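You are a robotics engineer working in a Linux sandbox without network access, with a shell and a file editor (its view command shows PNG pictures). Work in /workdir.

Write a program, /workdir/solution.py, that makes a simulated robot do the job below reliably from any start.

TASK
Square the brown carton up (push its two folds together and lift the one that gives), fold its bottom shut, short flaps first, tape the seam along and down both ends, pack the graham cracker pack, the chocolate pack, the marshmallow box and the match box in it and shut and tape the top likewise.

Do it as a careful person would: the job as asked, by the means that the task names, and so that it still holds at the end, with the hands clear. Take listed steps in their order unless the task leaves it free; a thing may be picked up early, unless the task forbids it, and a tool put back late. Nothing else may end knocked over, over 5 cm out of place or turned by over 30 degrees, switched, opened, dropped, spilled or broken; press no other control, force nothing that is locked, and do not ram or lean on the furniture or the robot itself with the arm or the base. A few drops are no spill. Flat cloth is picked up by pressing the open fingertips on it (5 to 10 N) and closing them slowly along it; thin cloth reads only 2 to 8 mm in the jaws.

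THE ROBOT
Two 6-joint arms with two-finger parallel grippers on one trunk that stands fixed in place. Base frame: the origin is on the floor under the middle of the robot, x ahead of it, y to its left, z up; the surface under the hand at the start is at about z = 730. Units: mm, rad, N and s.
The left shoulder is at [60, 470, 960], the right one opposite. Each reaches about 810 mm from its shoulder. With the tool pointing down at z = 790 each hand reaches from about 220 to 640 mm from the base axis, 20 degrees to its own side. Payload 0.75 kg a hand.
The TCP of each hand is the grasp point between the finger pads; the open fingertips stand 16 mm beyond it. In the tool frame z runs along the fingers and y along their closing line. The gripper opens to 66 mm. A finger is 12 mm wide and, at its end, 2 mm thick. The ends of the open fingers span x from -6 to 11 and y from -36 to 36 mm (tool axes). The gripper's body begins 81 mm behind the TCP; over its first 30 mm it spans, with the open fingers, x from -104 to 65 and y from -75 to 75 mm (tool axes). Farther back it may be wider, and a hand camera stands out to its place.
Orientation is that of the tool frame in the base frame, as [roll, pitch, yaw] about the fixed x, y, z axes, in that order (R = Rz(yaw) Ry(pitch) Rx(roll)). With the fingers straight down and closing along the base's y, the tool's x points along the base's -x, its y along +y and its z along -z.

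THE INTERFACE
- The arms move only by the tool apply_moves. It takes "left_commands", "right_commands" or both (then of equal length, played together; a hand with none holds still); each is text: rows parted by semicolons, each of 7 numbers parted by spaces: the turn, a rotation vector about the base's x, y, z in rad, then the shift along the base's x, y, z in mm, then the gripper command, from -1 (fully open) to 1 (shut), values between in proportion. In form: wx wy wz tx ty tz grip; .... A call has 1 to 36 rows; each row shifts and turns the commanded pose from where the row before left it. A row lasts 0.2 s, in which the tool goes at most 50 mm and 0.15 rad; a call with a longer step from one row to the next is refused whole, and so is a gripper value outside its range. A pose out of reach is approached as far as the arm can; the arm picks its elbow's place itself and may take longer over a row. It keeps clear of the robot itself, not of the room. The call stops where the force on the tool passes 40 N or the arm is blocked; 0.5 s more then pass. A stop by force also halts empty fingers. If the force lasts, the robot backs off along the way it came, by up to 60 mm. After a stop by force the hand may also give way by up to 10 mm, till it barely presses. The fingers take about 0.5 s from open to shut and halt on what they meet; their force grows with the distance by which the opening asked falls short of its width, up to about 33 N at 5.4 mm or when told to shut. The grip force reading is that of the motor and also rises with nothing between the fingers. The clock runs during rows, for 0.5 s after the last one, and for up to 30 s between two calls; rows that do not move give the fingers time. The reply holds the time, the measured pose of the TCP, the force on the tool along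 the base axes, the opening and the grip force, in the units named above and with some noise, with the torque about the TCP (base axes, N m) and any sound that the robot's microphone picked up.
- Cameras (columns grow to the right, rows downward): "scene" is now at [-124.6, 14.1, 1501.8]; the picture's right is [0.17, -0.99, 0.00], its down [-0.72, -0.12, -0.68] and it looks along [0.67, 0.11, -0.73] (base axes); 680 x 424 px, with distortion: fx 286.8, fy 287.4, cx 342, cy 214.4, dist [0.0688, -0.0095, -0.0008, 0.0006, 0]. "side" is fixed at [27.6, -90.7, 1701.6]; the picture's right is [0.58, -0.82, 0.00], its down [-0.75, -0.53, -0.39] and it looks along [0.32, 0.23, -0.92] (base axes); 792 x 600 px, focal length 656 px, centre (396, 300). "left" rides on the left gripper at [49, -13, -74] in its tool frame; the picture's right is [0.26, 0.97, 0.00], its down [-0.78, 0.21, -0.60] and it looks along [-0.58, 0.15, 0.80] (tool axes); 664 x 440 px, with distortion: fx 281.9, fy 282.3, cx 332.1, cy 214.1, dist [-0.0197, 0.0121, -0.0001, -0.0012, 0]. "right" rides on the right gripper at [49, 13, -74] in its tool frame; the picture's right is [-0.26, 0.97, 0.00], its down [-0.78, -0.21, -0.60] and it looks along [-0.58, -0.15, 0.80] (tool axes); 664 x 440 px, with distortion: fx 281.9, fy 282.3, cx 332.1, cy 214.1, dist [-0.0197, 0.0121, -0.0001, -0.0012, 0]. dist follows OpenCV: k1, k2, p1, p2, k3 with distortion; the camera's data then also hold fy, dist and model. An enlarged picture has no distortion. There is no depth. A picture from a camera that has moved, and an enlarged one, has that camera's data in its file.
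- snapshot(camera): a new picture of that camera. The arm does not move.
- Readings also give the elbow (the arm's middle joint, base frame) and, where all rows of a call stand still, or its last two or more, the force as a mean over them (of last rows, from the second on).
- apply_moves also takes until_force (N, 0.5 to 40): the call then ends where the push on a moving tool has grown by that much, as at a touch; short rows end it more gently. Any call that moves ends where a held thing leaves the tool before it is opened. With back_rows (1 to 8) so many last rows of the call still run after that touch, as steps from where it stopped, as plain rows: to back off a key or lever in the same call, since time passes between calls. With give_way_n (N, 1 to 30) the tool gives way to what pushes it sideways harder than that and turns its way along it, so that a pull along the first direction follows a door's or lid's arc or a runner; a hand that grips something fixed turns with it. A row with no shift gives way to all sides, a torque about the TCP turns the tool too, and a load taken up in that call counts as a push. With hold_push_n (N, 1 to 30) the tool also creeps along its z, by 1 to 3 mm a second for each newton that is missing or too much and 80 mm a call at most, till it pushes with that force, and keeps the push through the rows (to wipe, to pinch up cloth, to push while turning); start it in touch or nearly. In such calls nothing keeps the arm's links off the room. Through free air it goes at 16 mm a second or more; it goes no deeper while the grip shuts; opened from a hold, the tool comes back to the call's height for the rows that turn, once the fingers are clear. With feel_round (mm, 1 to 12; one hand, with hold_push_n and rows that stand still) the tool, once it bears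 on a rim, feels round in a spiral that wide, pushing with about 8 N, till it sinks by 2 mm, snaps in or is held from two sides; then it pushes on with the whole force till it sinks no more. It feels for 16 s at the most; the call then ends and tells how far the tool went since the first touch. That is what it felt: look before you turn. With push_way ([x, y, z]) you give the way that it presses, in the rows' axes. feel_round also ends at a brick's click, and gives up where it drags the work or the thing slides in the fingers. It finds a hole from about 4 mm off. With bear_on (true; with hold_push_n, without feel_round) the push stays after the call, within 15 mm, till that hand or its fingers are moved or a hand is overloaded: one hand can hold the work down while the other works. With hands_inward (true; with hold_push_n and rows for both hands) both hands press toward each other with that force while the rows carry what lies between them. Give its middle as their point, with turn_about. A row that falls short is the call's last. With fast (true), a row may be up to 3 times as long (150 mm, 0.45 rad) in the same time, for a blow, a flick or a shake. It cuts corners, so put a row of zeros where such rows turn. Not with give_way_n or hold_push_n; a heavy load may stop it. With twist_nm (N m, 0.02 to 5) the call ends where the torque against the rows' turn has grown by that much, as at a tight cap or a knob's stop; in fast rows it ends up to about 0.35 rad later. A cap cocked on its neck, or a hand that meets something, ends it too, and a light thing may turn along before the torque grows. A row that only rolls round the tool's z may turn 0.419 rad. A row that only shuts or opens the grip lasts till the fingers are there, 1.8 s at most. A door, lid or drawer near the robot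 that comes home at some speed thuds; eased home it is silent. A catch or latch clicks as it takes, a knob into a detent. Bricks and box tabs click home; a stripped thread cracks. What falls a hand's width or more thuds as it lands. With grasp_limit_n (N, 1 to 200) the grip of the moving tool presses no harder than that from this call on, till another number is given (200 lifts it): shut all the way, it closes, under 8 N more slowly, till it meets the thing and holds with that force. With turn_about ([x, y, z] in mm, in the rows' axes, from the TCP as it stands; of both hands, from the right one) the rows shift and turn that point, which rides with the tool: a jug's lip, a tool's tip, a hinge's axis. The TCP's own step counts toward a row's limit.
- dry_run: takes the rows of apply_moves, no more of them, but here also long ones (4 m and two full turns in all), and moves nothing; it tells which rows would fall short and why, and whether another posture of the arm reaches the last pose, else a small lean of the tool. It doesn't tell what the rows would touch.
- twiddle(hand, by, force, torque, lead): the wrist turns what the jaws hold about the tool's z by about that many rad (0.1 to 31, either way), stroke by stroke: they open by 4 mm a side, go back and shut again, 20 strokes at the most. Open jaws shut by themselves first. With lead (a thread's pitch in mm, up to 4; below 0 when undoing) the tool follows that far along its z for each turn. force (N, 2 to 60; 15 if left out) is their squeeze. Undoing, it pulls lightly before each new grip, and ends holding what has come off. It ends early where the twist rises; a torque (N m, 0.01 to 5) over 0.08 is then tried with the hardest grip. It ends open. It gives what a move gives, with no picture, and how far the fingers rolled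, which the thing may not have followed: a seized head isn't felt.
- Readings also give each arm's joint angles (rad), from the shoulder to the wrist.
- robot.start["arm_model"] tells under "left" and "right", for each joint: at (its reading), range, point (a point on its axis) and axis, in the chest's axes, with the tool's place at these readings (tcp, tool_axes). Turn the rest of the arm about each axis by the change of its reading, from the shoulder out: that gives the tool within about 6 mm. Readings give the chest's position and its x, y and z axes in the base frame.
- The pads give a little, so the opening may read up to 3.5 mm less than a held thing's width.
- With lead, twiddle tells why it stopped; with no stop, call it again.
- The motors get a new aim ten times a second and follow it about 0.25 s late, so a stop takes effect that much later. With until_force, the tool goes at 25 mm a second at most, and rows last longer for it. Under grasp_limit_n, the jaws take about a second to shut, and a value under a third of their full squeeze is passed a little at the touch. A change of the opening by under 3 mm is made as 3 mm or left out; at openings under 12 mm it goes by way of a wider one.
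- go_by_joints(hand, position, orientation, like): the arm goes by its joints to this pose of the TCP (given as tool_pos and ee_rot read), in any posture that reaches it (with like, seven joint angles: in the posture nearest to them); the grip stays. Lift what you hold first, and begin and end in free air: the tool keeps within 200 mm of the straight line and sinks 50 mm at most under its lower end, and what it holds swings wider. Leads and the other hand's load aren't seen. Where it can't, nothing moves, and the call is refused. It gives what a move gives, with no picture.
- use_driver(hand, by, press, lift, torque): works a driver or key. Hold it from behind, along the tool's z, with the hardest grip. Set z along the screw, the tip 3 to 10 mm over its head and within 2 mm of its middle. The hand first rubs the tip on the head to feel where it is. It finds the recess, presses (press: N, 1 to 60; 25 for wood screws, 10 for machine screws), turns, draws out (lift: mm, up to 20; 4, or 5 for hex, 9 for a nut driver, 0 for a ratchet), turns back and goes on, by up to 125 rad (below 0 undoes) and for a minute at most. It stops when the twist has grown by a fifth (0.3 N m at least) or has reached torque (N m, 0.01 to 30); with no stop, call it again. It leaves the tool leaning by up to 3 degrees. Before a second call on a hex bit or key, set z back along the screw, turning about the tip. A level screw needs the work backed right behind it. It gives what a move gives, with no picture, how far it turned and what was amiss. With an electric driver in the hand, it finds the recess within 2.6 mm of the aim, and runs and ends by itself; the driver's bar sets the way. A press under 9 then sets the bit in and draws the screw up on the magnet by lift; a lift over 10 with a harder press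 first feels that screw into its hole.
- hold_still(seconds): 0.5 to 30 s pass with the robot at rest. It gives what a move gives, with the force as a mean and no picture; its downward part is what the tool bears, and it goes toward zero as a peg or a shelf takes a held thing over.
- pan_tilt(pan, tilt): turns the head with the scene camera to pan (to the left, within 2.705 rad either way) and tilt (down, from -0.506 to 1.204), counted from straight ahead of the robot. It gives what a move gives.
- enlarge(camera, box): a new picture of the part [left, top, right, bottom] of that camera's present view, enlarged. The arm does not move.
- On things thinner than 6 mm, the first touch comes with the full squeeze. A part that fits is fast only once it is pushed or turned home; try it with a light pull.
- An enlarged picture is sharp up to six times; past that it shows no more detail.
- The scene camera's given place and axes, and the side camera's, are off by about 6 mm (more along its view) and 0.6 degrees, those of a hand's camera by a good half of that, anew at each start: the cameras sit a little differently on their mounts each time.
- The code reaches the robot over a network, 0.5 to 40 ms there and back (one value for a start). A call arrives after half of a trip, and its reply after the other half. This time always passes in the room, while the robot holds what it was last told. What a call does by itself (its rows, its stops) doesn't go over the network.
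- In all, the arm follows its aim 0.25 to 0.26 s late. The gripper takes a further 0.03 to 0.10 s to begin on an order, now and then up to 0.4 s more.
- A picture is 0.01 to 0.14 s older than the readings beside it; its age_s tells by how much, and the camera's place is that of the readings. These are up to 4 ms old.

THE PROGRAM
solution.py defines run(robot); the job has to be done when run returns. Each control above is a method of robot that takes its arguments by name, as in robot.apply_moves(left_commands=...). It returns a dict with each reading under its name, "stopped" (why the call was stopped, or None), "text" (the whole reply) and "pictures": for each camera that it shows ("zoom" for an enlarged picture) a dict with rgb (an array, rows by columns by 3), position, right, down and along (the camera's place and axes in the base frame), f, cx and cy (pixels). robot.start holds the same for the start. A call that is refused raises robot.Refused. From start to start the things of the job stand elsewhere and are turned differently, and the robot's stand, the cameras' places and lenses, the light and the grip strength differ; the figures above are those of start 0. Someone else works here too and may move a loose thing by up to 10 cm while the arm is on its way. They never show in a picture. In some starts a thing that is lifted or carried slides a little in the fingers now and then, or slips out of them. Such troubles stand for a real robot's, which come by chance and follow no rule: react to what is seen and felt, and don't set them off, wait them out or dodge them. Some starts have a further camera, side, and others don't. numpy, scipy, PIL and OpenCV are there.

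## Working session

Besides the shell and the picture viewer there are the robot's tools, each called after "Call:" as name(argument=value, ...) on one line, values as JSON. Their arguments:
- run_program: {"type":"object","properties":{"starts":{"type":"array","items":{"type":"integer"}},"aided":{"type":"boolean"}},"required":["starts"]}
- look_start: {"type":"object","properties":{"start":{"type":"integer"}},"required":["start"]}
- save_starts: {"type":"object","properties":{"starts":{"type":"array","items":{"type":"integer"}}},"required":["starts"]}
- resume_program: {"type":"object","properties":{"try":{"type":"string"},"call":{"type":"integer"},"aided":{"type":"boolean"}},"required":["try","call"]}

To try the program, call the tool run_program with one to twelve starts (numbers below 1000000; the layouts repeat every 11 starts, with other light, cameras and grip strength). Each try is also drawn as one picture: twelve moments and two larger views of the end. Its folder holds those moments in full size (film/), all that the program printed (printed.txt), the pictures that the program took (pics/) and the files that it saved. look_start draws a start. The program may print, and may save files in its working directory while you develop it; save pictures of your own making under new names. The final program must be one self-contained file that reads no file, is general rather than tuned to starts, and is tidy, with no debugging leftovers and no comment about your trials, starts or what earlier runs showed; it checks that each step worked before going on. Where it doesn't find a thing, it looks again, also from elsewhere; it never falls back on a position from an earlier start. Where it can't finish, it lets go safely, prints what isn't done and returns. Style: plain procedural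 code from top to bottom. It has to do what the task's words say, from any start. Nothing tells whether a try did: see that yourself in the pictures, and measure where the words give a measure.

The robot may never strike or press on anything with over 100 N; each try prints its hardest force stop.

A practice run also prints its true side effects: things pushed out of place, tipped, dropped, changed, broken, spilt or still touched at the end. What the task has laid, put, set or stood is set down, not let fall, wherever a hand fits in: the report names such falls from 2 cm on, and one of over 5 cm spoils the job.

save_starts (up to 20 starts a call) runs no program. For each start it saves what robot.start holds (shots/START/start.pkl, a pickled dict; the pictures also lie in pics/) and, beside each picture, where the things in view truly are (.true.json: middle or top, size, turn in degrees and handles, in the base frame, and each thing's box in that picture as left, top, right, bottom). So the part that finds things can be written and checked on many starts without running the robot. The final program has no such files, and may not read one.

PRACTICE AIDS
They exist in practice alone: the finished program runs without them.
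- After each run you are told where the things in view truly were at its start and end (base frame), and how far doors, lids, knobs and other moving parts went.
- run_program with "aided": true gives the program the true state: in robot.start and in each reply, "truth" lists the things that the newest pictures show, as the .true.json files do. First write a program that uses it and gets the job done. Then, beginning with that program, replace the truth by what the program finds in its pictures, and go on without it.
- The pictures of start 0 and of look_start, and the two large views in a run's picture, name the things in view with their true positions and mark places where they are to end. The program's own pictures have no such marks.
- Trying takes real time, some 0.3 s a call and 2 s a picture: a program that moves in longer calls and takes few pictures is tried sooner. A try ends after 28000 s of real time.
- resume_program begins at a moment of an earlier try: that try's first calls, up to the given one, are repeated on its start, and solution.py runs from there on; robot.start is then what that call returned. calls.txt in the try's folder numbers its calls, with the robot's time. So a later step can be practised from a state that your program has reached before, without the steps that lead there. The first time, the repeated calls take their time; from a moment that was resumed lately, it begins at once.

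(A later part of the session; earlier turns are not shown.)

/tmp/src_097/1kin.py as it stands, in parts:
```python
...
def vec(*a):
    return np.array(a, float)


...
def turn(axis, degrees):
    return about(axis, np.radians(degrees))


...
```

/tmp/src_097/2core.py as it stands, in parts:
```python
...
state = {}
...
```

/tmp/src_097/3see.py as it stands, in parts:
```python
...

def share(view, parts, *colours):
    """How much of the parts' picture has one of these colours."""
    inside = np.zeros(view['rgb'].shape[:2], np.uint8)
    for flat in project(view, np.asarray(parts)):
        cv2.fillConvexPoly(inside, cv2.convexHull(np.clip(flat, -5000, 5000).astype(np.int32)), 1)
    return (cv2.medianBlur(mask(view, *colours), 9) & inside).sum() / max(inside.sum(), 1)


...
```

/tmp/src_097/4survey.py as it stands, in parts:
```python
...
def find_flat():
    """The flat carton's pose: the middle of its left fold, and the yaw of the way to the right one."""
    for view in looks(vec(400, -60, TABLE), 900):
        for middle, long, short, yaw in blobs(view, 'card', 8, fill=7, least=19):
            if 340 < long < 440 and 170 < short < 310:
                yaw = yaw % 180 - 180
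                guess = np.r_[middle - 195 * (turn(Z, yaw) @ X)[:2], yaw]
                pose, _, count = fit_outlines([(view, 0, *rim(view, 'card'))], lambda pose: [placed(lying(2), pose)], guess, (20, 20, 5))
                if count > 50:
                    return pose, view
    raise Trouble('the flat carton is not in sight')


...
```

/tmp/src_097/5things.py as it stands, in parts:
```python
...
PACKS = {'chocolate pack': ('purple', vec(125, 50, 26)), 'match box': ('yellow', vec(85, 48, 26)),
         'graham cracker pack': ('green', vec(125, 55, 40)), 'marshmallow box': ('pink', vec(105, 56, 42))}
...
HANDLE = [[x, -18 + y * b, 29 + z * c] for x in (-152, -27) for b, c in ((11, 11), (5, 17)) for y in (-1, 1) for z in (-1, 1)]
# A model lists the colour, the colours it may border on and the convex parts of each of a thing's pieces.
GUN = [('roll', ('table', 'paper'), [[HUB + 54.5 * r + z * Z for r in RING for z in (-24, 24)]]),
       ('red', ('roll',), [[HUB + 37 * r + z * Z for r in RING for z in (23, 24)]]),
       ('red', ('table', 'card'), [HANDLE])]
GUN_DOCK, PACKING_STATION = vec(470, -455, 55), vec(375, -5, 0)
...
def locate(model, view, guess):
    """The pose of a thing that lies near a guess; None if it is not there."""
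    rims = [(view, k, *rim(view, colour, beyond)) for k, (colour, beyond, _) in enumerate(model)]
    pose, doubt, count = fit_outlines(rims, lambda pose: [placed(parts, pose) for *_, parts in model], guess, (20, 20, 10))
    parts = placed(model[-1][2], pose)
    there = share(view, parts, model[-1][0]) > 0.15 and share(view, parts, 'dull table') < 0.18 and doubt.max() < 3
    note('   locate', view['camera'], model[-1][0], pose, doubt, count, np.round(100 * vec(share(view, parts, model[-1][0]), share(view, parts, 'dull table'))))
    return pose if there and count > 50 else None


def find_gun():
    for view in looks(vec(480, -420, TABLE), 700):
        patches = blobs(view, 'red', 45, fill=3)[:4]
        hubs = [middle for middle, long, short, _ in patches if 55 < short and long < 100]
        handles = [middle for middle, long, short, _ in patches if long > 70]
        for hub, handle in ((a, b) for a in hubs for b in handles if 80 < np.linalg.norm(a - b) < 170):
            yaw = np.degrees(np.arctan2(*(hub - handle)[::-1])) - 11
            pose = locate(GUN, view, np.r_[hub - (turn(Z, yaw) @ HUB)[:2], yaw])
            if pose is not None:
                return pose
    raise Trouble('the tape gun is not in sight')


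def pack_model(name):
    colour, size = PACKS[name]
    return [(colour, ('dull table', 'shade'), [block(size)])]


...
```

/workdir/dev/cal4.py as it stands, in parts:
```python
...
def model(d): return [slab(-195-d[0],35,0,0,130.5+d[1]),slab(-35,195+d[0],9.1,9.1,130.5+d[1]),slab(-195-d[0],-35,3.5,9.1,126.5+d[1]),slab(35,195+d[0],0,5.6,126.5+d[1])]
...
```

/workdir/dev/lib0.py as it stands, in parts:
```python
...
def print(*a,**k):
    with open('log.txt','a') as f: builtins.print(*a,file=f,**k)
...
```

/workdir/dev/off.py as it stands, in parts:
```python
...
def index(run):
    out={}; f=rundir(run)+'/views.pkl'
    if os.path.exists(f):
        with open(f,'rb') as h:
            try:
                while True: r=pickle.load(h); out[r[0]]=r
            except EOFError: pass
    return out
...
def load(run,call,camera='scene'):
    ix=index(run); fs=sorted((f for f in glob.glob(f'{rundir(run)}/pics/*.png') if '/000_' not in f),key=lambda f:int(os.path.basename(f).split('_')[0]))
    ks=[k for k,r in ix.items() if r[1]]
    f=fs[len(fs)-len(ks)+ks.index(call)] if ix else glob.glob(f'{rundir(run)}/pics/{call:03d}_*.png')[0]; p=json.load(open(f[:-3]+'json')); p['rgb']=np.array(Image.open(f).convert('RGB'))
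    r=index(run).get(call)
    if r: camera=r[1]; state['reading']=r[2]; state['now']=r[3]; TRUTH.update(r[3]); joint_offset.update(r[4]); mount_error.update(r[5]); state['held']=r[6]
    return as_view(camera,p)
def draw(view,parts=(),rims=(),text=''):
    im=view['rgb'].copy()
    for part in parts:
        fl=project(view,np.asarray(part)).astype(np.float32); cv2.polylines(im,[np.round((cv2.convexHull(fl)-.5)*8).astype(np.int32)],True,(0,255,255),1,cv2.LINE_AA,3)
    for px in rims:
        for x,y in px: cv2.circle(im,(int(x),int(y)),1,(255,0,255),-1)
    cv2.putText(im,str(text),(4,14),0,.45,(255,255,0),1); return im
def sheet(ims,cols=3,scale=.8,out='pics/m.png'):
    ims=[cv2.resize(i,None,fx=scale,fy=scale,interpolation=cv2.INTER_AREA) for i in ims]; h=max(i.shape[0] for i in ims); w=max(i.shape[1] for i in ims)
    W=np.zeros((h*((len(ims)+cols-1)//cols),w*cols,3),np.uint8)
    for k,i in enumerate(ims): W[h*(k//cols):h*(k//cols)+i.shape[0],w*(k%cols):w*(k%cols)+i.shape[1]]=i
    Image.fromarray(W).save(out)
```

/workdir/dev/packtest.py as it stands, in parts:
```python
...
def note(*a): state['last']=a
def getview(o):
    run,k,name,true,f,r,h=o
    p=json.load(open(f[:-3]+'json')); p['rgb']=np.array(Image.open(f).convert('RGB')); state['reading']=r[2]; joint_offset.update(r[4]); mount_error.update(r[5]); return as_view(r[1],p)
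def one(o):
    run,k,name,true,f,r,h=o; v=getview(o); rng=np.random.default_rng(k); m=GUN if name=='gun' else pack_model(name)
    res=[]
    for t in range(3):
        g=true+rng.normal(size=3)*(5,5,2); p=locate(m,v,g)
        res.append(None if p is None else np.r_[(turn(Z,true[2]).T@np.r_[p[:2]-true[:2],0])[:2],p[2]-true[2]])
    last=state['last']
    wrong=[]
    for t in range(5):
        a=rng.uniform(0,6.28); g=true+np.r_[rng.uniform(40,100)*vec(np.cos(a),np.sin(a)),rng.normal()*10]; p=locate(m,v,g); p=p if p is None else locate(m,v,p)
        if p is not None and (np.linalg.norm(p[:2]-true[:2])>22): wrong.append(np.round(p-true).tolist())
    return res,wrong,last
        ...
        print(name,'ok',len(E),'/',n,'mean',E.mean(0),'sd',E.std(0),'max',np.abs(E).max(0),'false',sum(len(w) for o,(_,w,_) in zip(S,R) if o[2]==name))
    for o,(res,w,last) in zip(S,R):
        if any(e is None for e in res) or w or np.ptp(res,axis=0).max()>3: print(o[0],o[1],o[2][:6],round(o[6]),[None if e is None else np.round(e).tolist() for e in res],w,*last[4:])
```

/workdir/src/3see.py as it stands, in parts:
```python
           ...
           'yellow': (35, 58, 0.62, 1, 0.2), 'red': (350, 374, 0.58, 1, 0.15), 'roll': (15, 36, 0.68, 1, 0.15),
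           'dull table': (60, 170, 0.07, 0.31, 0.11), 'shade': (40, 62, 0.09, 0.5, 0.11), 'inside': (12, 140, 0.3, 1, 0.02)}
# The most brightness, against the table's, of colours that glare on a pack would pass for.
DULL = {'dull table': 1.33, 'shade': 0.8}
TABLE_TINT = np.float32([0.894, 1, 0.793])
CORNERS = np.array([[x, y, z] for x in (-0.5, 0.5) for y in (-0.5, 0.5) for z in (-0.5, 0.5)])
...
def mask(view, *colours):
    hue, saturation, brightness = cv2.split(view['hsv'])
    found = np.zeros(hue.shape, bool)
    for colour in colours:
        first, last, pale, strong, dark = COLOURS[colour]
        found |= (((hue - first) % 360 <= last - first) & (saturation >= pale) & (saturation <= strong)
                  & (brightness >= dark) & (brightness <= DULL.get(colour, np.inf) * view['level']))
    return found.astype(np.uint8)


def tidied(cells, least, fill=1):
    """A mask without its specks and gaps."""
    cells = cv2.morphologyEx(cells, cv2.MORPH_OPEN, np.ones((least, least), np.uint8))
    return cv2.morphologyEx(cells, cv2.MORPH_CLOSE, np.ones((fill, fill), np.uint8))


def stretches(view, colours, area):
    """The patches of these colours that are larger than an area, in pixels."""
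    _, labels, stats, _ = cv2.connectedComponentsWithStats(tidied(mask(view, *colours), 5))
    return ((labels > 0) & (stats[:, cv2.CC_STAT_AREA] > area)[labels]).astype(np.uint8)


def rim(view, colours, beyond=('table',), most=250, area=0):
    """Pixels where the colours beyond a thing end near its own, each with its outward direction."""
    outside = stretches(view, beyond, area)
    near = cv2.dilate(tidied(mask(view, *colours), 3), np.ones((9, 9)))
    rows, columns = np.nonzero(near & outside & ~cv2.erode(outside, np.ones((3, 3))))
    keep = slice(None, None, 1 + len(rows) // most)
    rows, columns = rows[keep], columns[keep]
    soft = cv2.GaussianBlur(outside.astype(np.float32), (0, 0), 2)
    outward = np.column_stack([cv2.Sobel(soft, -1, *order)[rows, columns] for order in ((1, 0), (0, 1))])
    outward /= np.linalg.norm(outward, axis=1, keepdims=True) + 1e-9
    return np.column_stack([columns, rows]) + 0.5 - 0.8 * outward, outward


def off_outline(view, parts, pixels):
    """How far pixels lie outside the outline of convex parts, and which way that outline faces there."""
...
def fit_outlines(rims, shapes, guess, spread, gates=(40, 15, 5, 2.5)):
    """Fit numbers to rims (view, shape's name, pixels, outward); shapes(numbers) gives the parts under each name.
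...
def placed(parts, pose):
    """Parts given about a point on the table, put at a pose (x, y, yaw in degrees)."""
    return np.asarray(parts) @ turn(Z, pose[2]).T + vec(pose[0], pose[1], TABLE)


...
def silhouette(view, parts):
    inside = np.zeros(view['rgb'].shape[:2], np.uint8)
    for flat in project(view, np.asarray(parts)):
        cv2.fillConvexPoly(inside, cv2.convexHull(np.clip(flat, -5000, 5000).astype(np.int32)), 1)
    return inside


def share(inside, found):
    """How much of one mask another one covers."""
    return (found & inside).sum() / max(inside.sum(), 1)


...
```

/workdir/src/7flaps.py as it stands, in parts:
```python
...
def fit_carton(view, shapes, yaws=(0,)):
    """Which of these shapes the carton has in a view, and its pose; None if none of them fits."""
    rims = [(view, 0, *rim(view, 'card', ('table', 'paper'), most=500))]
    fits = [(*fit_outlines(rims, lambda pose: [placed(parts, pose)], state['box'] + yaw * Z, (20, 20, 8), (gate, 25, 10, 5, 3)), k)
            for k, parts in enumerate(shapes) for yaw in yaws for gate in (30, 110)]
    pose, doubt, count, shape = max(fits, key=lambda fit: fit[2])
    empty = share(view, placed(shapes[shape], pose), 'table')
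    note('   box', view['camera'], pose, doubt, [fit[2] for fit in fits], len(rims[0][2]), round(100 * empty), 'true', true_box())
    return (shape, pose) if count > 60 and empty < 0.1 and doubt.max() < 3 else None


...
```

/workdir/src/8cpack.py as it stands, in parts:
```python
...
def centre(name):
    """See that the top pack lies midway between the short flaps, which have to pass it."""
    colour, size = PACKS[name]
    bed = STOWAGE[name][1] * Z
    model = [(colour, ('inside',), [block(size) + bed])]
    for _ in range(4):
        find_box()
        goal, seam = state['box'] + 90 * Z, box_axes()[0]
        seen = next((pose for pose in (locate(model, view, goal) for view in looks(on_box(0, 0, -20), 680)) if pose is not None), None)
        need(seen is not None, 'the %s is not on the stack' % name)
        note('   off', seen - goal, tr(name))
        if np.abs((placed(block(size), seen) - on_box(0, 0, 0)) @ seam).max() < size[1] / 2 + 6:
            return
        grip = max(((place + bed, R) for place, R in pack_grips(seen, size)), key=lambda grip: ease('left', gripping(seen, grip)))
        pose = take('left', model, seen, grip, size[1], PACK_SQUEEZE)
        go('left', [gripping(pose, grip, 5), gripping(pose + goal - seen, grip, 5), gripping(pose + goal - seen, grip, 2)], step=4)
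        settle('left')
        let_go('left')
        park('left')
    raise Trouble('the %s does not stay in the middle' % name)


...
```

```bash
cd /workdir; python3 - <<'E'
import sys; sys.path.insert(0,'dev'); from sub import sub
sub('src/3see.py',
("""def share(inside, found):
    \"\"\"How much of one mask another one covers.\"\"\"
    return (found & inside).sum() / max(inside.sum(), 1)
""","""def share(view, parts, *colours):
    \"\"\"How much of the parts' picture has one of these colours.\"\"\"
    inside = silhouette(view, parts)
    return (cv2.medianBlur(mask(view, *colours), 9) & inside).sum() / max(inside.sum(), 1)
"""),
("""'inside': (12, 140, 0.3, 1, 0.02)}
# The most brightness, against the table's, of colours that glare on a pack would pass for.
DULL = {'dull table': 1.33, 'shade': 0.8}
""","""'inside': (12, 140, 0.3, 1, 0.02),
           'glare': (0, 360, 0, 0.35, 0)}
# Limits of brightness, against the table's.
LIGHT = {'dull table': (0, 1.33), 'shade': (0, 0.8), 'glare': (1.33, np.inf)}
"""),
("""        found |= (((hue - first) % 360 <= last - first) & (saturation >= pale) & (saturation <= strong)
                  & (brightness >= dark) & (brightness <= DULL.get(colour, np.inf) * view['level']))
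""","""        dim, bright = vec(*LIGHT.get(colour, (0, np.inf))) * view['level']
        found |= (((hue - first) % 360 <= last - first) & (saturation >= pale) & (saturation <= strong)
                  & (brightness >= max(dark, dim)) & (brightness <= bright))
"""))
sub('src/4survey.py',("rim(view, 'card')","rim(view, ('card',))"))
sub('src/6square.py',("rim(view, 'card', (","rim(view, ('card',), ("))
sub('src/7flaps.py',("rim(view, 'card', (","rim(view, ('card',), ("))
sub('src/8cpack.py',("model = [(colour, ('inside',)","model = [((colour,), ('inside',)"))
sub('src/5things.py',
("[('roll', ('table', 'paper')","[(('roll',), ('table', 'paper')"),("('red', ('roll',)","(('red',), ('roll',)"),("('red', ('table', 'card')","(('red',), ('table', 'card')"),
("# A model lists the colour, the colours it may border on","# A model lists the colours, those it may border on"),
("return [(colour, ('dull table', 'shade')","return [((colour, 'glare'), ('dull table', 'shade')"),
("""    rims = [(view, k, *rim(view, colour, beyond)) for k, (colour, beyond, _) in enumerate(model)]
""","""    (colour, *_), _, body = model[-1]
    area = 0.4 * silhouette(view, placed(body, guess)).sum()
    rims = [(view, k, *rim(view, colours, beyond, area=area * (len(model) == 1))) for k, (colours, beyond, _) in enumerate(model)]
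"""),
("""    parts = placed(model[-1][2], pose)
    there = share(view, parts, model[-1][0]) > 0.15 and share(view, parts, 'dull table') < 0.18 and doubt.max() < 3
    note('   locate', view['camera'], model[-1][0], pose, doubt, count, np.round(100 * vec(share(view, parts, model[-1][0]), share(view, parts, 'dull table'))))
""","""    inside = silhouette(view, placed(body, pose))
    own, size = tidied(mask(view, colour), 3), max(inside.sum(), 1)
    near, far = (cv2.dilate(inside, np.ones((1 + 2 * int(part * size ** 0.5),) * 2)) for part in (0.05, 0.25))
    filled, empty, spilt = (found.sum() / size for found in (own & inside, stretches(view, ('dull table',), area) & inside, own & far & ~near))
    there = filled > 0.12 and empty < 0.18 and doubt.max() < 3.5
    note('   locate', view['camera'], colour, pose, doubt, count, np.round(100 * vec(filled, empty, spilt)))
"""))
sub('dev/packtest.py',("wrong.append(np.round(p-true).tolist())","wrong.append((np.round(p-true).tolist(),state['last'][-1].tolist()))"),("    for o,(res,w,last) in zip(S,R):","    for name in list(PACKS)+['gun']: print(name,np.percentile([l[-1] for o,(_,_,l) in zip(S,R) if o[2]==name],(0,10,50,90,100),axis=0).T.tolist())\n    for o,(res,w,last) in zip(S,R):"))
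E
python3 dev/packset.py; time OMP_NUM_THREADS=1 python3 -W ignore dev/packtest.py | cut -c1-250
```

```text
199 {'chocolate pack': 31, 'match box': 40, 'graham cracker pack': 32, 'marshmallow box': 18, 'gun': 78}
chocolate pack ok 91 / 93 mean [ 0.8  0.4 -0.2] sd [2.5 4.7 0.8] max [5.7 8.9 1.9] false 3
match box ok 114 / 120 mean [0.3 0.8 0.4] sd [3.3 4.6 1.3] max [7.  8.9 4.7] false 0
graham cracker pack ok 96 / 96 mean [0.1 0.7 0.3] sd [2.5 4.  0.9] max [6.2 9.3 2.6] false 5
marshmallow box ok 54 / 54 mean [ 0.5 -1.8 -0.1] sd [4.  3.3 0.8] max [6.6 7.6 1.5] false 1
gun ok 230 / 234 mean [2.7 1.7 0.3] sd [6.7 3.5 0.8] max [18.4 11.2  3.3] false 0
chocolate pack [[28.0, 42.0, 58.0, 72.0, 75.0], [0.0, 0.0, 0.0, 1.0, 3.0], [0.0, 0.0, 0.0, 0.0, 0.0]]
match box [[45.0, 54.8, 87.5, 94.0, 96.0], [0.0, 0.0, 1.0, 1.0, 2.0], [0.0, 0.0, 0.0, 0.0, 0.0]]
graham cracker pack [[23.0, 26.2, 38.5, 68.30000000000001, 70.0], [0.0, 0.0, 1.0, 5.0, 7.0], [0.0, 0.0, 0.0, 0.0, 0.0]]
marshmallow box [[84.0, 86.7, 95.0, 97.0, 97.0], [0.0, 0.0, 0.0, 1.0, 1.0], [0.0, 0.0, 0.0, 0.0, 0.0]]
gun [[62.0, 74.0, 80.0, 86.0, 88.0], [0.0, 0.0, 1.0, 1.0, 15.0], [0.0, 0.0, 0.0, 0.29999999999999716, 5.0]]
091_start8 484 match  122 [None, None, None] [] [0.9 0.9 1.1] 46 [45.  0.  0.]
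093_start12 594 marshm 133 [[5.0, -0.0, -1.0], [5.0, -0.0, -1.0], [5.0, -0.0, -1.0]] [([4.0, -40.0, -0.0], [82.0, 7.0, 15.0])] [0.3 0.4 0.5] 141 [87.  0.  0.]
097_start13 523 chocol 122 [None, [-2.0, -2.0, -0.0], None] [([-2.0, 23.0, 1.0], [26.0, 12.0, 4.0])] [ 0.4 20.   0.5] 165 [28.  1.  0.]
097_start13 534 chocol 122 [[1.0, -1.0, 0.0], [1.0, -1.0, 0.0], [1.0, -1.0, 0.0]] [([-0.0, -43.0, -1.0], [28.0, 0.0, 4.0])] [0.3 1.8 0.5] 183 [28.  0.  0.]
097_start13 1051 gun 78 [[1.0, 3.0, 1.0], None, [1.0, 3.0, 1.0]] [] [0.4 0.4 0.2] 419 [88.  0.  0.]
097_start14 457 chocol 122 [[3.0, -6.0, -1.0], [3.0, -6.0, -1.0], [3.0, -6.0, -1.0]] [([-6.0, 37.0, 0.0], [70.0, 3.0, 10.0])] [0.3 0.4 0.4] 150 [72.  0.  0.]
097_start15 298 gun 79 [[4.0, -3.0, 0.0], None, [4.0, -3.0, 0.0]] [] [0.3 0.2 0.1] 264 [75.  1.  0.]
097_start15 839 gun 121 [[3.0, -4.0, 1.0], None, [3.0, -4.0, 1.0]] [] [0.5 0.4 0.4] 232 [80.  0.  0.]
097_start17 222 gun 125 [[3.0, -2.0, 0.0], None, [3.0, -2.0, 0.0]] [] [0.3 0.3 0.2] 356 [78.  1.  0.]
097_start17 509 graham 134 [[-3.0, -2.0, 2.0], [-3.0, -2.0, 2.0], [-3.0, -2.0, 2.0]] [([-4.0, 31.0, 1.0], [21.0, 17.0, 6.0])] [0.3 0.8 0.5] 139 [25.  4.  0.]
097_start17 523 graham 133 [[-2.0, -1.0, 2.0], [-2.0, -1.0, 2.0], [-2.0, -1.0, 2.0]] [([-4.0, 29.0, 1.0], [23.0, 16.0, 6.0])] [0.3 0.7 0.4] 140 [26.  4.  0.]
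097_start17 534 graham 133 [[-2.0, -1.0, 2.0], [-3.0, -1.0, 2.0], [-2.0, -1.0, 2.0]] [([7.0, -77.0, 5.0], [35.0, 7.0, 3.0])] [0.3 0.8 0.4] 131 [25.  3.  0.]
097_start18 585 match  122 [None, None, None] [] [0.6 0.7 1. ] 43 [90.  0.  0.]
097_start18 624 graham 133 [[-1.0, 8.0, 1.0], [-1.0, 8.0, 1.0], [-1.0, 8.0, 1.0]] [([16.0, -58.0, 1.0], [49.0, 1.0, 8.0])] [0.3 0.7 0.4] 96 [49.  0.  0.]
097_start18 629 graham 88 [[-0.0, 7.0, 1.0], [-0.0, 7.0, 1.0], [-0.0, 7.0, 1.0]] [([13.0, -42.0, 1.0], [46.0, 1.0, 11.0])] [0.2 0.6 0.3] 147 [51.  1.  0.]
real	0m49.118s
user	1m34.452s
sys	0m0.913s
```

```bash
cd /workdir; cat > /tmp/g.py <<'E'
exec(open('/workdir/dev/packtest.py').read().split("if __name__")[0])
S=pickle.load(open('/tmp/packset.pkl','rb')); ims=[]
for o in S:
    if (o[0],o[1]) in (('091_start8',484),('097_start18',585),('097_start13',523),('097_start17',509)):
        v=getview(o); m=pack_model(o[2]); parts=placed(m[0][2],o[3]); area=.4*silhouette(v,parts).sum()
        im=draw(v,parts,[rim(v,m[0][0],m[0][1],area=area)[0]],f'{o[0]} {o[1]}')
        mk=np.zeros_like(im); mk[mask(v,'dull table')>0]=(0,120,0); mk[mask(v,'shade')>0]=(0,0,200); mk[mask(v,'glare')>0]=(200,200,200); mk[mask(v,m[0][0][0])>0]=(255,255,0)
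        ims+=[im,mk]
sheet(ims,4,0.62)
E
python3 /tmp/g.py
```

```text
(no output)
```

View /workdir/pics/m.png

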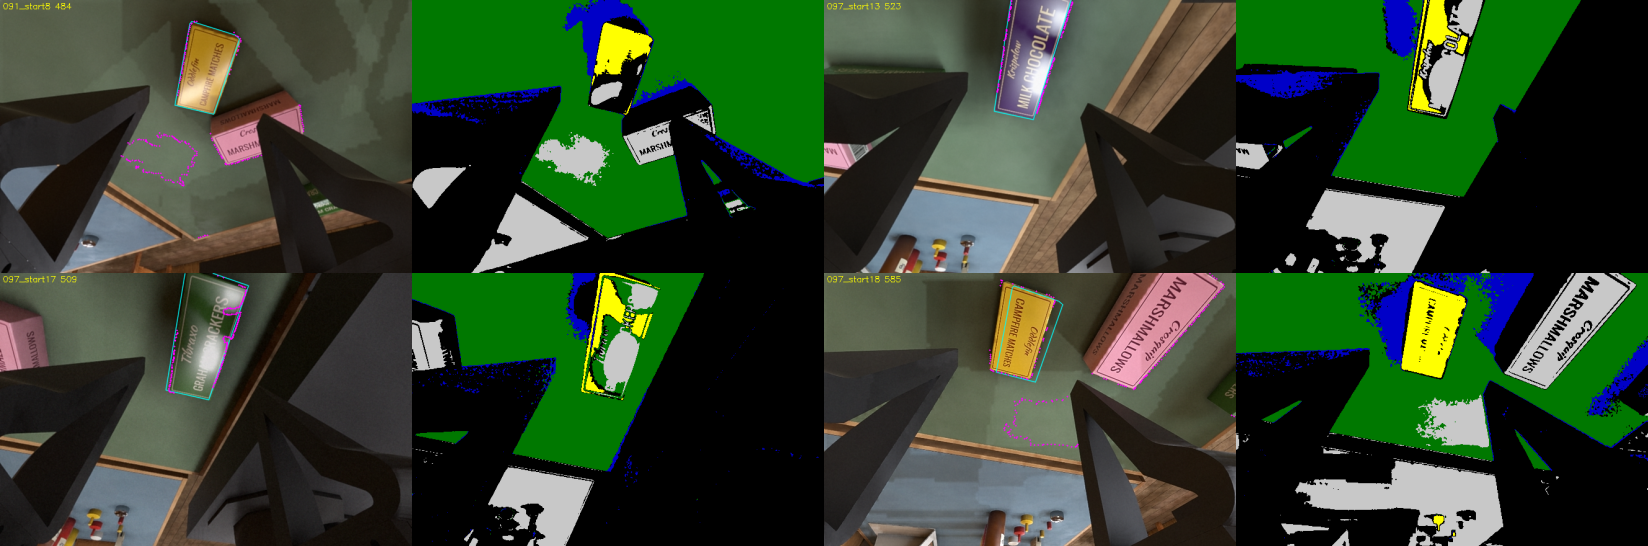

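```bash
cd /workdir; cat > /tmp/g.py <<'E'
exec(open('/workdir/dev/packtest.py').read().split("if __name__")[0])
S=pickle.load(open('/tmp/packset.pkl','rb')); ims=[]
o=next(o for o in S if (o[0],o[1])==('097_start13',523))
v=getview(o); m=pack_model(o[2]); parts=placed(m[0][2],o[3]); area=.4*silhouette(v,parts).sum()
px,out=rim(v,m[0][0],m[0][1],area=area)
d,f=off_outline(v,parts,px); e=np.abs(out[:,1])>.7
print(len(px),e.sum()); print(np.c_[px[e],d[e],(f*out).sum(1)[e]])
for dy in (-8,-4,0,4,8):
  for gates in ((40,),(40,15),(40,15,5),(40,15,5,2.5)):
    print(dy,gates,fit_outlines([(v,0,px,out)],lambda p:[placed(m[0][2],p)],o[3]+(0,dy,0),(20,20,10),gates))
E
python3 /tmp/g.py
```

```text
170 1
[[291.   65.1   0.7   0.7]]
-8 (40,) (array([341. , 226. , -89.3]), array([ 0.3, 20. ,  0.3]), 170)
-8 (40, 15) (array([341. , 226. , -89.3]), array([ 0.3, 20. ,  0.3]), 170)
-8 (40, 15, 5) (array([340.8, 226. , -89.4]), array([ 0.3, 20. ,  0.4]), 170)
-8 (40, 15, 5, 2.5) (array([340.5, 226. , -89.2]), array([ 0.4, 20. ,  0.4]), 166)
-4 (40,) (array([340.9, 230. , -89.3]), array([ 0.3, 20. ,  0.3]), 170)
-4 (40, 15) (array([340.9, 230. , -89.3]), array([ 0.3, 20. ,  0.3]), 170)
-4 (40, 15, 5) (array([340.8, 230. , -89.4]), array([ 0.3, 20. ,  0.4]), 170)
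-4 (40, 15, 5, 2.5) (array([340.5, 230. , -89.2]), array([ 0.4, 20. ,  0.4]), 166)
0 (40,) (array([340.9, 234. , -89.3]), array([ 0.3, 20. ,  0.3]), 170)
0 (40, 15) (array([340.9, 234. , -89.3]), array([ 0.3, 20. ,  0.3]), 170)
0 (40, 15, 5) (array([340.7, 234. , -89.4]), array([ 0.3, 20. ,  0.4]), 170)
0 (40, 15, 5, 2.5) (array([340.4, 234. , -89.2]), array([ 0.4, 20. ,  0.4]), 166)
4 (40,) (array([340.8, 236.4, -89.2]), array([ 0.3, 20. ,  0.3]), 167)
4 (40, 15) (array([340.8, 236.8, -89.2]), array([ 0.3, 20. ,  0.3]), 167)
4 (40, 15, 5) (array([340.7, 236.7, -89.3]), array([0.3, 2.2, 0.4]), 167)
4 (40, 15, 5, 2.5) (array([340.3, 236.9, -89.2]), array([0.3, 1.3, 0.5]), 162)
8 (40,) (array([340.8, 241. , -89.2]), array([ 0.3, 20. ,  0.3]), 162)
8 (40, 15) (array([340.8, 241.1, -89.1]), array([0.2, 1.6, 0.3]), 162)
8 (40, 15, 5) (array([340.7, 241.4, -89. ]), array([ 0.4, 20. ,  0.5]), 161)
8 (40, 15, 5, 2.5) (array([340.3, 241.1, -89. ]), array([0.3, 1.7, 0.5]), 159)
```

```bash
cd /workdir; python3 - <<'E'
import sys; sys.path.insert(0,'dev'); from sub import sub
sub('src/3see.py',
("'glare': (0, 360, 0, 0.35, 0)}","'lit': (0, 360, 0, 1, 0)}"),("'glare': (1.33, np.inf)","'lit': (0.8, np.inf)"),
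("""def rim(view, colours, beyond=('table',), most=250, area=0):
    \"\"\"Pixels where the colours beyond a thing end near its own, each with its outward direction.\"\"\"
    outside = stretches(view, beyond, area)
    near = cv2.dilate(tidied(mask(view, *colours), 3), np.ones((9, 9)))
    rows, columns = np.nonzero(near & outside & ~cv2.erode(outside, np.ones((3, 3))))
""","""def grown(cells, by):
    return cv2.dilate(cells, np.ones((1 + 2 * int(by),) * 2, np.uint8))


def rim(view, colours, beyond=('table',), most=250, area=0, within=1):
    \"\"\"Pixels where the colours beyond a thing end near its own, each with its outward direction.\"\"\"
    outside = stretches(view, beyond, area)
    near = grown(tidied(mask(view, *colours) & ~outside, 3), 4)
    rows, columns = np.nonzero(within & near & outside & grown(1 - outside, 1))
"""))
s=open('/workdir/src/5things.py').read()
i=s.index("    (colour, *_), _, body = model[-1]"); j=s.index("def find_gun")
s=s[:i]+'''    def fit(pose):
        rims = []
        for k, (colours, beyond, parts) in enumerate(model):
            inside = silhouette(view, placed(parts, pose))
            rims.append((view, k, *rim(view, colours, beyond, area=0.4 * inside.sum() * ('lit' in colours), within=grown(inside, 40))))
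        return fit_outlines(rims, lambda pose: [placed(parts, pose) for *_, parts in model], pose, (20, 20, 10))

    pose, doubt, count = fit(guess)
    (colour, *_), _, body = model[-1]
    inside, own = silhouette(view, placed(body, pose)), tidied(mask(view, colour), 3)
    area = max(inside.sum(), 1)
    around = grown(inside, 0.25 * area ** 0.5) & ~grown(inside, 2 + 0.03 * area ** 0.5)
    filled, empty, spilt = (cells.sum() / area for cells in (own & inside, stretches(view, ('dull table',), 0.4 * area) & inside, own & around))
    note('   locate', view['camera'], colour, pose, doubt, count, np.round(100 * vec(filled, empty, spilt)))
    return pose if filled > 0.12 and empty < 0.15 and spilt < 0.025 and doubt.max() < 3.5 and count > 50 else None


'''+s[j:]
s=s.replace("(colour, 'glare')","(colour, 'lit')")
open('/workdir/src/5things.py','w').write(s)
E
time OMP_NUM_THREADS=1 python3 -W ignore dev/packtest.py | cut -c1-250
```

```text
chocolate pack ok 93 / 93 mean [ 0.8  0.2 -0.1] sd [2.5 4.6 0.7] max [5.8 8.9 1.5] false 0
match box ok 120 / 120 mean [0.1 0.7 0.2] sd [3.2 4.7 0.7] max [7.  8.9 1.7] false 0
graham cracker pack ok 96 / 96 mean [0.1 0.8 0.3] sd [2.4 4.  0.8] max [6.1 9.1 2. ] false 0
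marshmallow box ok 54 / 54 mean [ 0.5 -1.8 -0.1] sd [4.  3.3 0.8] max [6.6 7.5 1.7] false 0
gun ok 223 / 234 mean [2.2 1.8 0.3] sd [6.4 3.6 0.7] max [14.9 11.2  2.2] false 0
chocolate pack [[28.0, 42.0, 58.0, 72.0, 75.0], [0.0, 0.0, 0.0, 1.0, 2.0], [0.0, 0.0, 0.0, 0.0, 0.0]]
match box [[46.0, 55.7, 87.5, 94.0, 96.0], [0.0, 0.0, 1.0, 1.0, 2.0], [0.0, 0.0, 0.0, 0.0, 0.0]]
graham cracker pack [[23.0, 26.1, 38.5, 68.30000000000001, 70.0], [0.0, 0.0, 1.0, 5.0, 7.0], [0.0, 0.0, 0.0, 0.0, 0.0]]
marshmallow box [[84.0, 86.7, 94.5, 97.0, 98.0], [0.0, 0.0, 0.0, 1.0, 1.0], [0.0, 0.0, 0.0, 0.0, 0.0]]
gun [[62.0, 73.7, 80.0, 86.0, 88.0], [0.0, 0.0, 1.0, 1.0, 15.0], [0.0, 0.0, 0.0, 0.29999999999999716, 5.0]]
093_start11 352 gun 125 [None, None, None] [] [0.3 0.4 0.1] 366 [75.  1.  4.]
093_start11 468 gun 125 [None, None, None] [] [0.4 0.4 0.2] 289 [76.  0.  5.]
093_start12 269 gun 80 [[3.0, 5.0, -1.0], [3.0, 6.0, -1.0], None] [] [1.9 0.8 3.2] 125 [62. 15.  4.]
097_start13 61 gun 122 [None, [0.0, 3.0, 0.0], [0.0, 3.0, 0.0]] [] [0.4 0.2 0.2] 398 [84.  0.  0.]
097_start13 1051 gun 78 [[1.0, 3.0, 1.0], None, [1.0, 3.0, 1.0]] [] [0.4 0.4 0.2] 419 [88.  0.  0.]
097_start15 298 gun 79 [[4.0, -3.0, 0.0], None, [4.0, -3.0, 0.0]] [] [0.2 0.2 0.1] 360 [74.  2.  0.]
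097_start17 222 gun 125 [[3.0, -2.0, 0.0], None, [3.0, -2.0, 0.0]] [] [0.2 0.3 0.1] 457 [78.  1.  0.]
real	1m0.174s
user	1m54.735s
sys	0m1.234s
```

```bash
cd /workdir; cat > /tmp/g.py <<'E'
exec(open('/workdir/dev/packtest.py').read().split("if __name__")[0])
S=pickle.load(open('/tmp/packset.pkl','rb')); ims=[]
for o in S:
  if (o[0],o[1]) in (('097_start13',61),('097_start13',1051),('097_start15',298),('097_start17',222),('093_start11',352),('093_start12',269)):
    v=getview(o); rng=np.random.default_rng(o[1]); shown=False
    for t in range(3):
        g=o[3]+rng.normal(size=3)*(5,5,2); p=locate(GUN,v,g)
        if p is None and not shown:
            shown=True; print(o[0],o[1],g-o[3],state['last'][3]-o[3],*state['last'][4:])
            ims.append(draw(v,[q for *_,ps in GUN for q in placed(ps,state['last'][3])],[rim(v,c,b)[0] for c,b,_ in GUN],f'{o[0]} {o[1]}'))
sheet(ims,3,.8)
E
python3 /tmp/g.py
```

```text
093_start11 352 [-2.6 -4.2  0.5] [10.9 14.8 -0.5] [0.4 0.4 0.2] 284 [75.  1.  5.]
093_start12 269 [ 9.2  3.7 -0.4] [-4.2  5.9 -2.4] [1.9 0.8 3.2] 125 [62. 15.  4.]
097_start13 61 [-2.8 -5.3  2.1] [0.1 1.2 3.3] [0.4 0.4 0.7] 274 [72.  0.  4.]
097_start13 1051 [ 3.  -8.5  0.3] [-2.7  2.7 -0.1] [2.3 1.  4. ] 265 [80.  7.  0.]
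097_start15 298 [-4.1  2.9 -1.3] [ 1.1  2.8 -5.5] [1.5 0.8 2.7] 265 [28. 49. 31.]
097_start17 222 [-7.8  0.9 -0.8] [ 2.2  2.  -1.5] [0.6 0.4 1. ] 315 [63. 17.  4.]
```

View /workdir/pics/m.png

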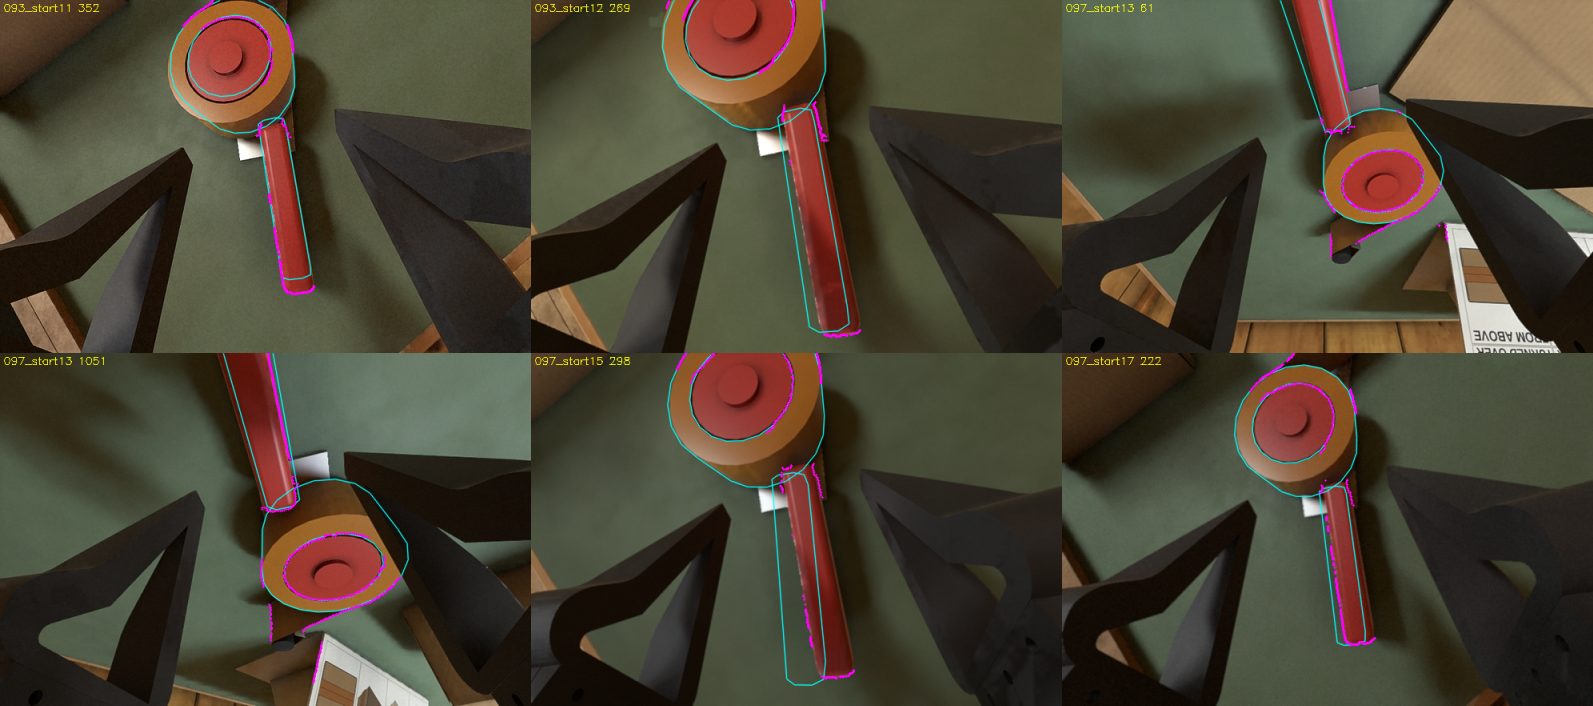

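```bash
cd /workdir; python3 - <<'E'
s=open('/workdir/src/5things.py').read()
i=s.index("    def fit(pose):"); j=s.index("def find_gun")
s=s[:i]+'''    rims = []
    for k, (colours, beyond, parts) in enumerate(model):
        inside = silhouette(view, placed(parts, guess))
        rims.append((view, k, *rim(view, colours, beyond, area=0.4 * inside.sum() * ('lit' in colours), within=grown(inside, 40))))
    fits = [fit_outlines(rims, lambda pose: [placed(parts, pose) for *_, parts in model], guess + turn(Z, guess[2]) @ Y * aside, (20, 20, 10))
            for aside in (0, -7, 7)]
    pose, doubt, count = max(fits, key=lambda fit: fit[2])
    (colour, *_), _, body = model[-1]
    inside, own = silhouette(view, placed(body, pose)), tidied(mask(view, colour), 3)
    area = max(inside.sum(), 1)
    around = grown(inside, 0.25 * area ** 0.5) & ~grown(inside, 2 + 0.03 * area ** 0.5)
    filled, spilt = (own & inside).sum() / area, (own & around).sum() / area
    empty = (stretches(view, ('dull table',), 0.4 * area) & inside).sum() / area
    note('   locate', view['camera'], colour, pose, doubt, count, np.round(100 * vec(filled, empty, spilt)))
    return pose if filled > 0.12 and empty < 0.15 and spilt < 0.025 * len(model) and doubt.max() < 3.5 and count > 50 else None


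'''+s[j:]
open('/workdir/src/5things.py','w').write(s)
E
time OMP_NUM_THREADS=1 python3 -W ignore dev/packtest.py | cut -c1-250; cat dev/offshots.py
```

```text
chocolate pack ok 93 / 93 mean [ 0.8  0.2 -0.1] sd [2.5 4.6 0.7] max [5.8 8.9 1.5] false 0
match box ok 120 / 120 mean [0.2 0.7 0.2] sd [3.2 4.7 0.7] max [7.  8.9 1.7] false 0
graham cracker pack ok 96 / 96 mean [0.1 0.8 0.3] sd [2.4 4.  0.8] max [6.1 9.1 2. ] false 1
marshmallow box ok 54 / 54 mean [ 0.5 -1.8 -0.1] sd [4.  3.3 0.8] max [6.6 7.5 1.7] false 0
gun ok 233 / 234 mean [2.6 1.7 0.3] sd [6.7 3.5 0.7] max [18.4 11.2  2.2] false 0
chocolate pack [[28.0, 42.0, 58.0, 72.0, 75.0], [0.0, 0.0, 0.0, 1.0, 2.0], [0.0, 0.0, 0.0, 0.0, 0.0]]
match box [[46.0, 55.7, 87.5, 94.0, 96.0], [0.0, 0.0, 1.0, 1.0, 2.0], [0.0, 0.0, 0.0, 0.0, 0.0]]
graham cracker pack [[23.0, 26.1, 38.5, 68.30000000000001, 70.0], [0.0, 0.0, 1.0, 5.0, 7.0], [0.0, 0.0, 0.0, 0.0, 0.0]]
marshmallow box [[84.0, 86.7, 94.5, 97.0, 98.0], [0.0, 0.0, 0.0, 1.0, 1.0], [0.0, 0.0, 0.0, 0.0, 0.0]]
gun [[62.0, 73.7, 80.0, 86.0, 88.0], [0.0, 0.0, 1.0, 1.0, 15.0], [0.0, 0.0, 0.0, 0.29999999999999716, 5.0]]
093_start12 269 gun 80 [[3.0, 5.0, -1.0], [3.0, 5.0, 0.0], None] [] [1.9 0.8 3.2] 125 [62. 15.  4.]
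097_start17 534 graham 133 [[-1.0, -1.0, 2.0], [-1.0, -1.0, 2.0], [-1.0, -1.0, 2.0]] [([3.0, -42.0, 2.0], [27.0, 6.0, 1.0])] [0.3 0.4 0.4] 178 [25.  3.  0.]
exec(open('/workdir/dev/off.py').read())
def shot(s,camera):
    st=pickle.load(open(f'shots/{s}/start.pkl','rb')); state['reading']=st; p=dict(st['pictures'][camera])
    if 'dist' in p:
        K=np.array([[p['f'],0,p['cx']],[0,p.get('fy',p['f']),p['cy']],[0,0,1]]); K2=K.copy(); K2[1,1]=p['f']
        p['rgb']=cv2.undistort(p['rgb'],K,np.array(p['dist']),None,K2)
    T={}
    for f in glob.glob(f'shots/{s}/pics/*.true.json'):
        for t in json.load(open(f))['things']: T[t['name']]=t
    balance.clear()
    return as_view(camera,p),T
real	2m8.350s
user	3m43.676s
sys	0m1.230s
```

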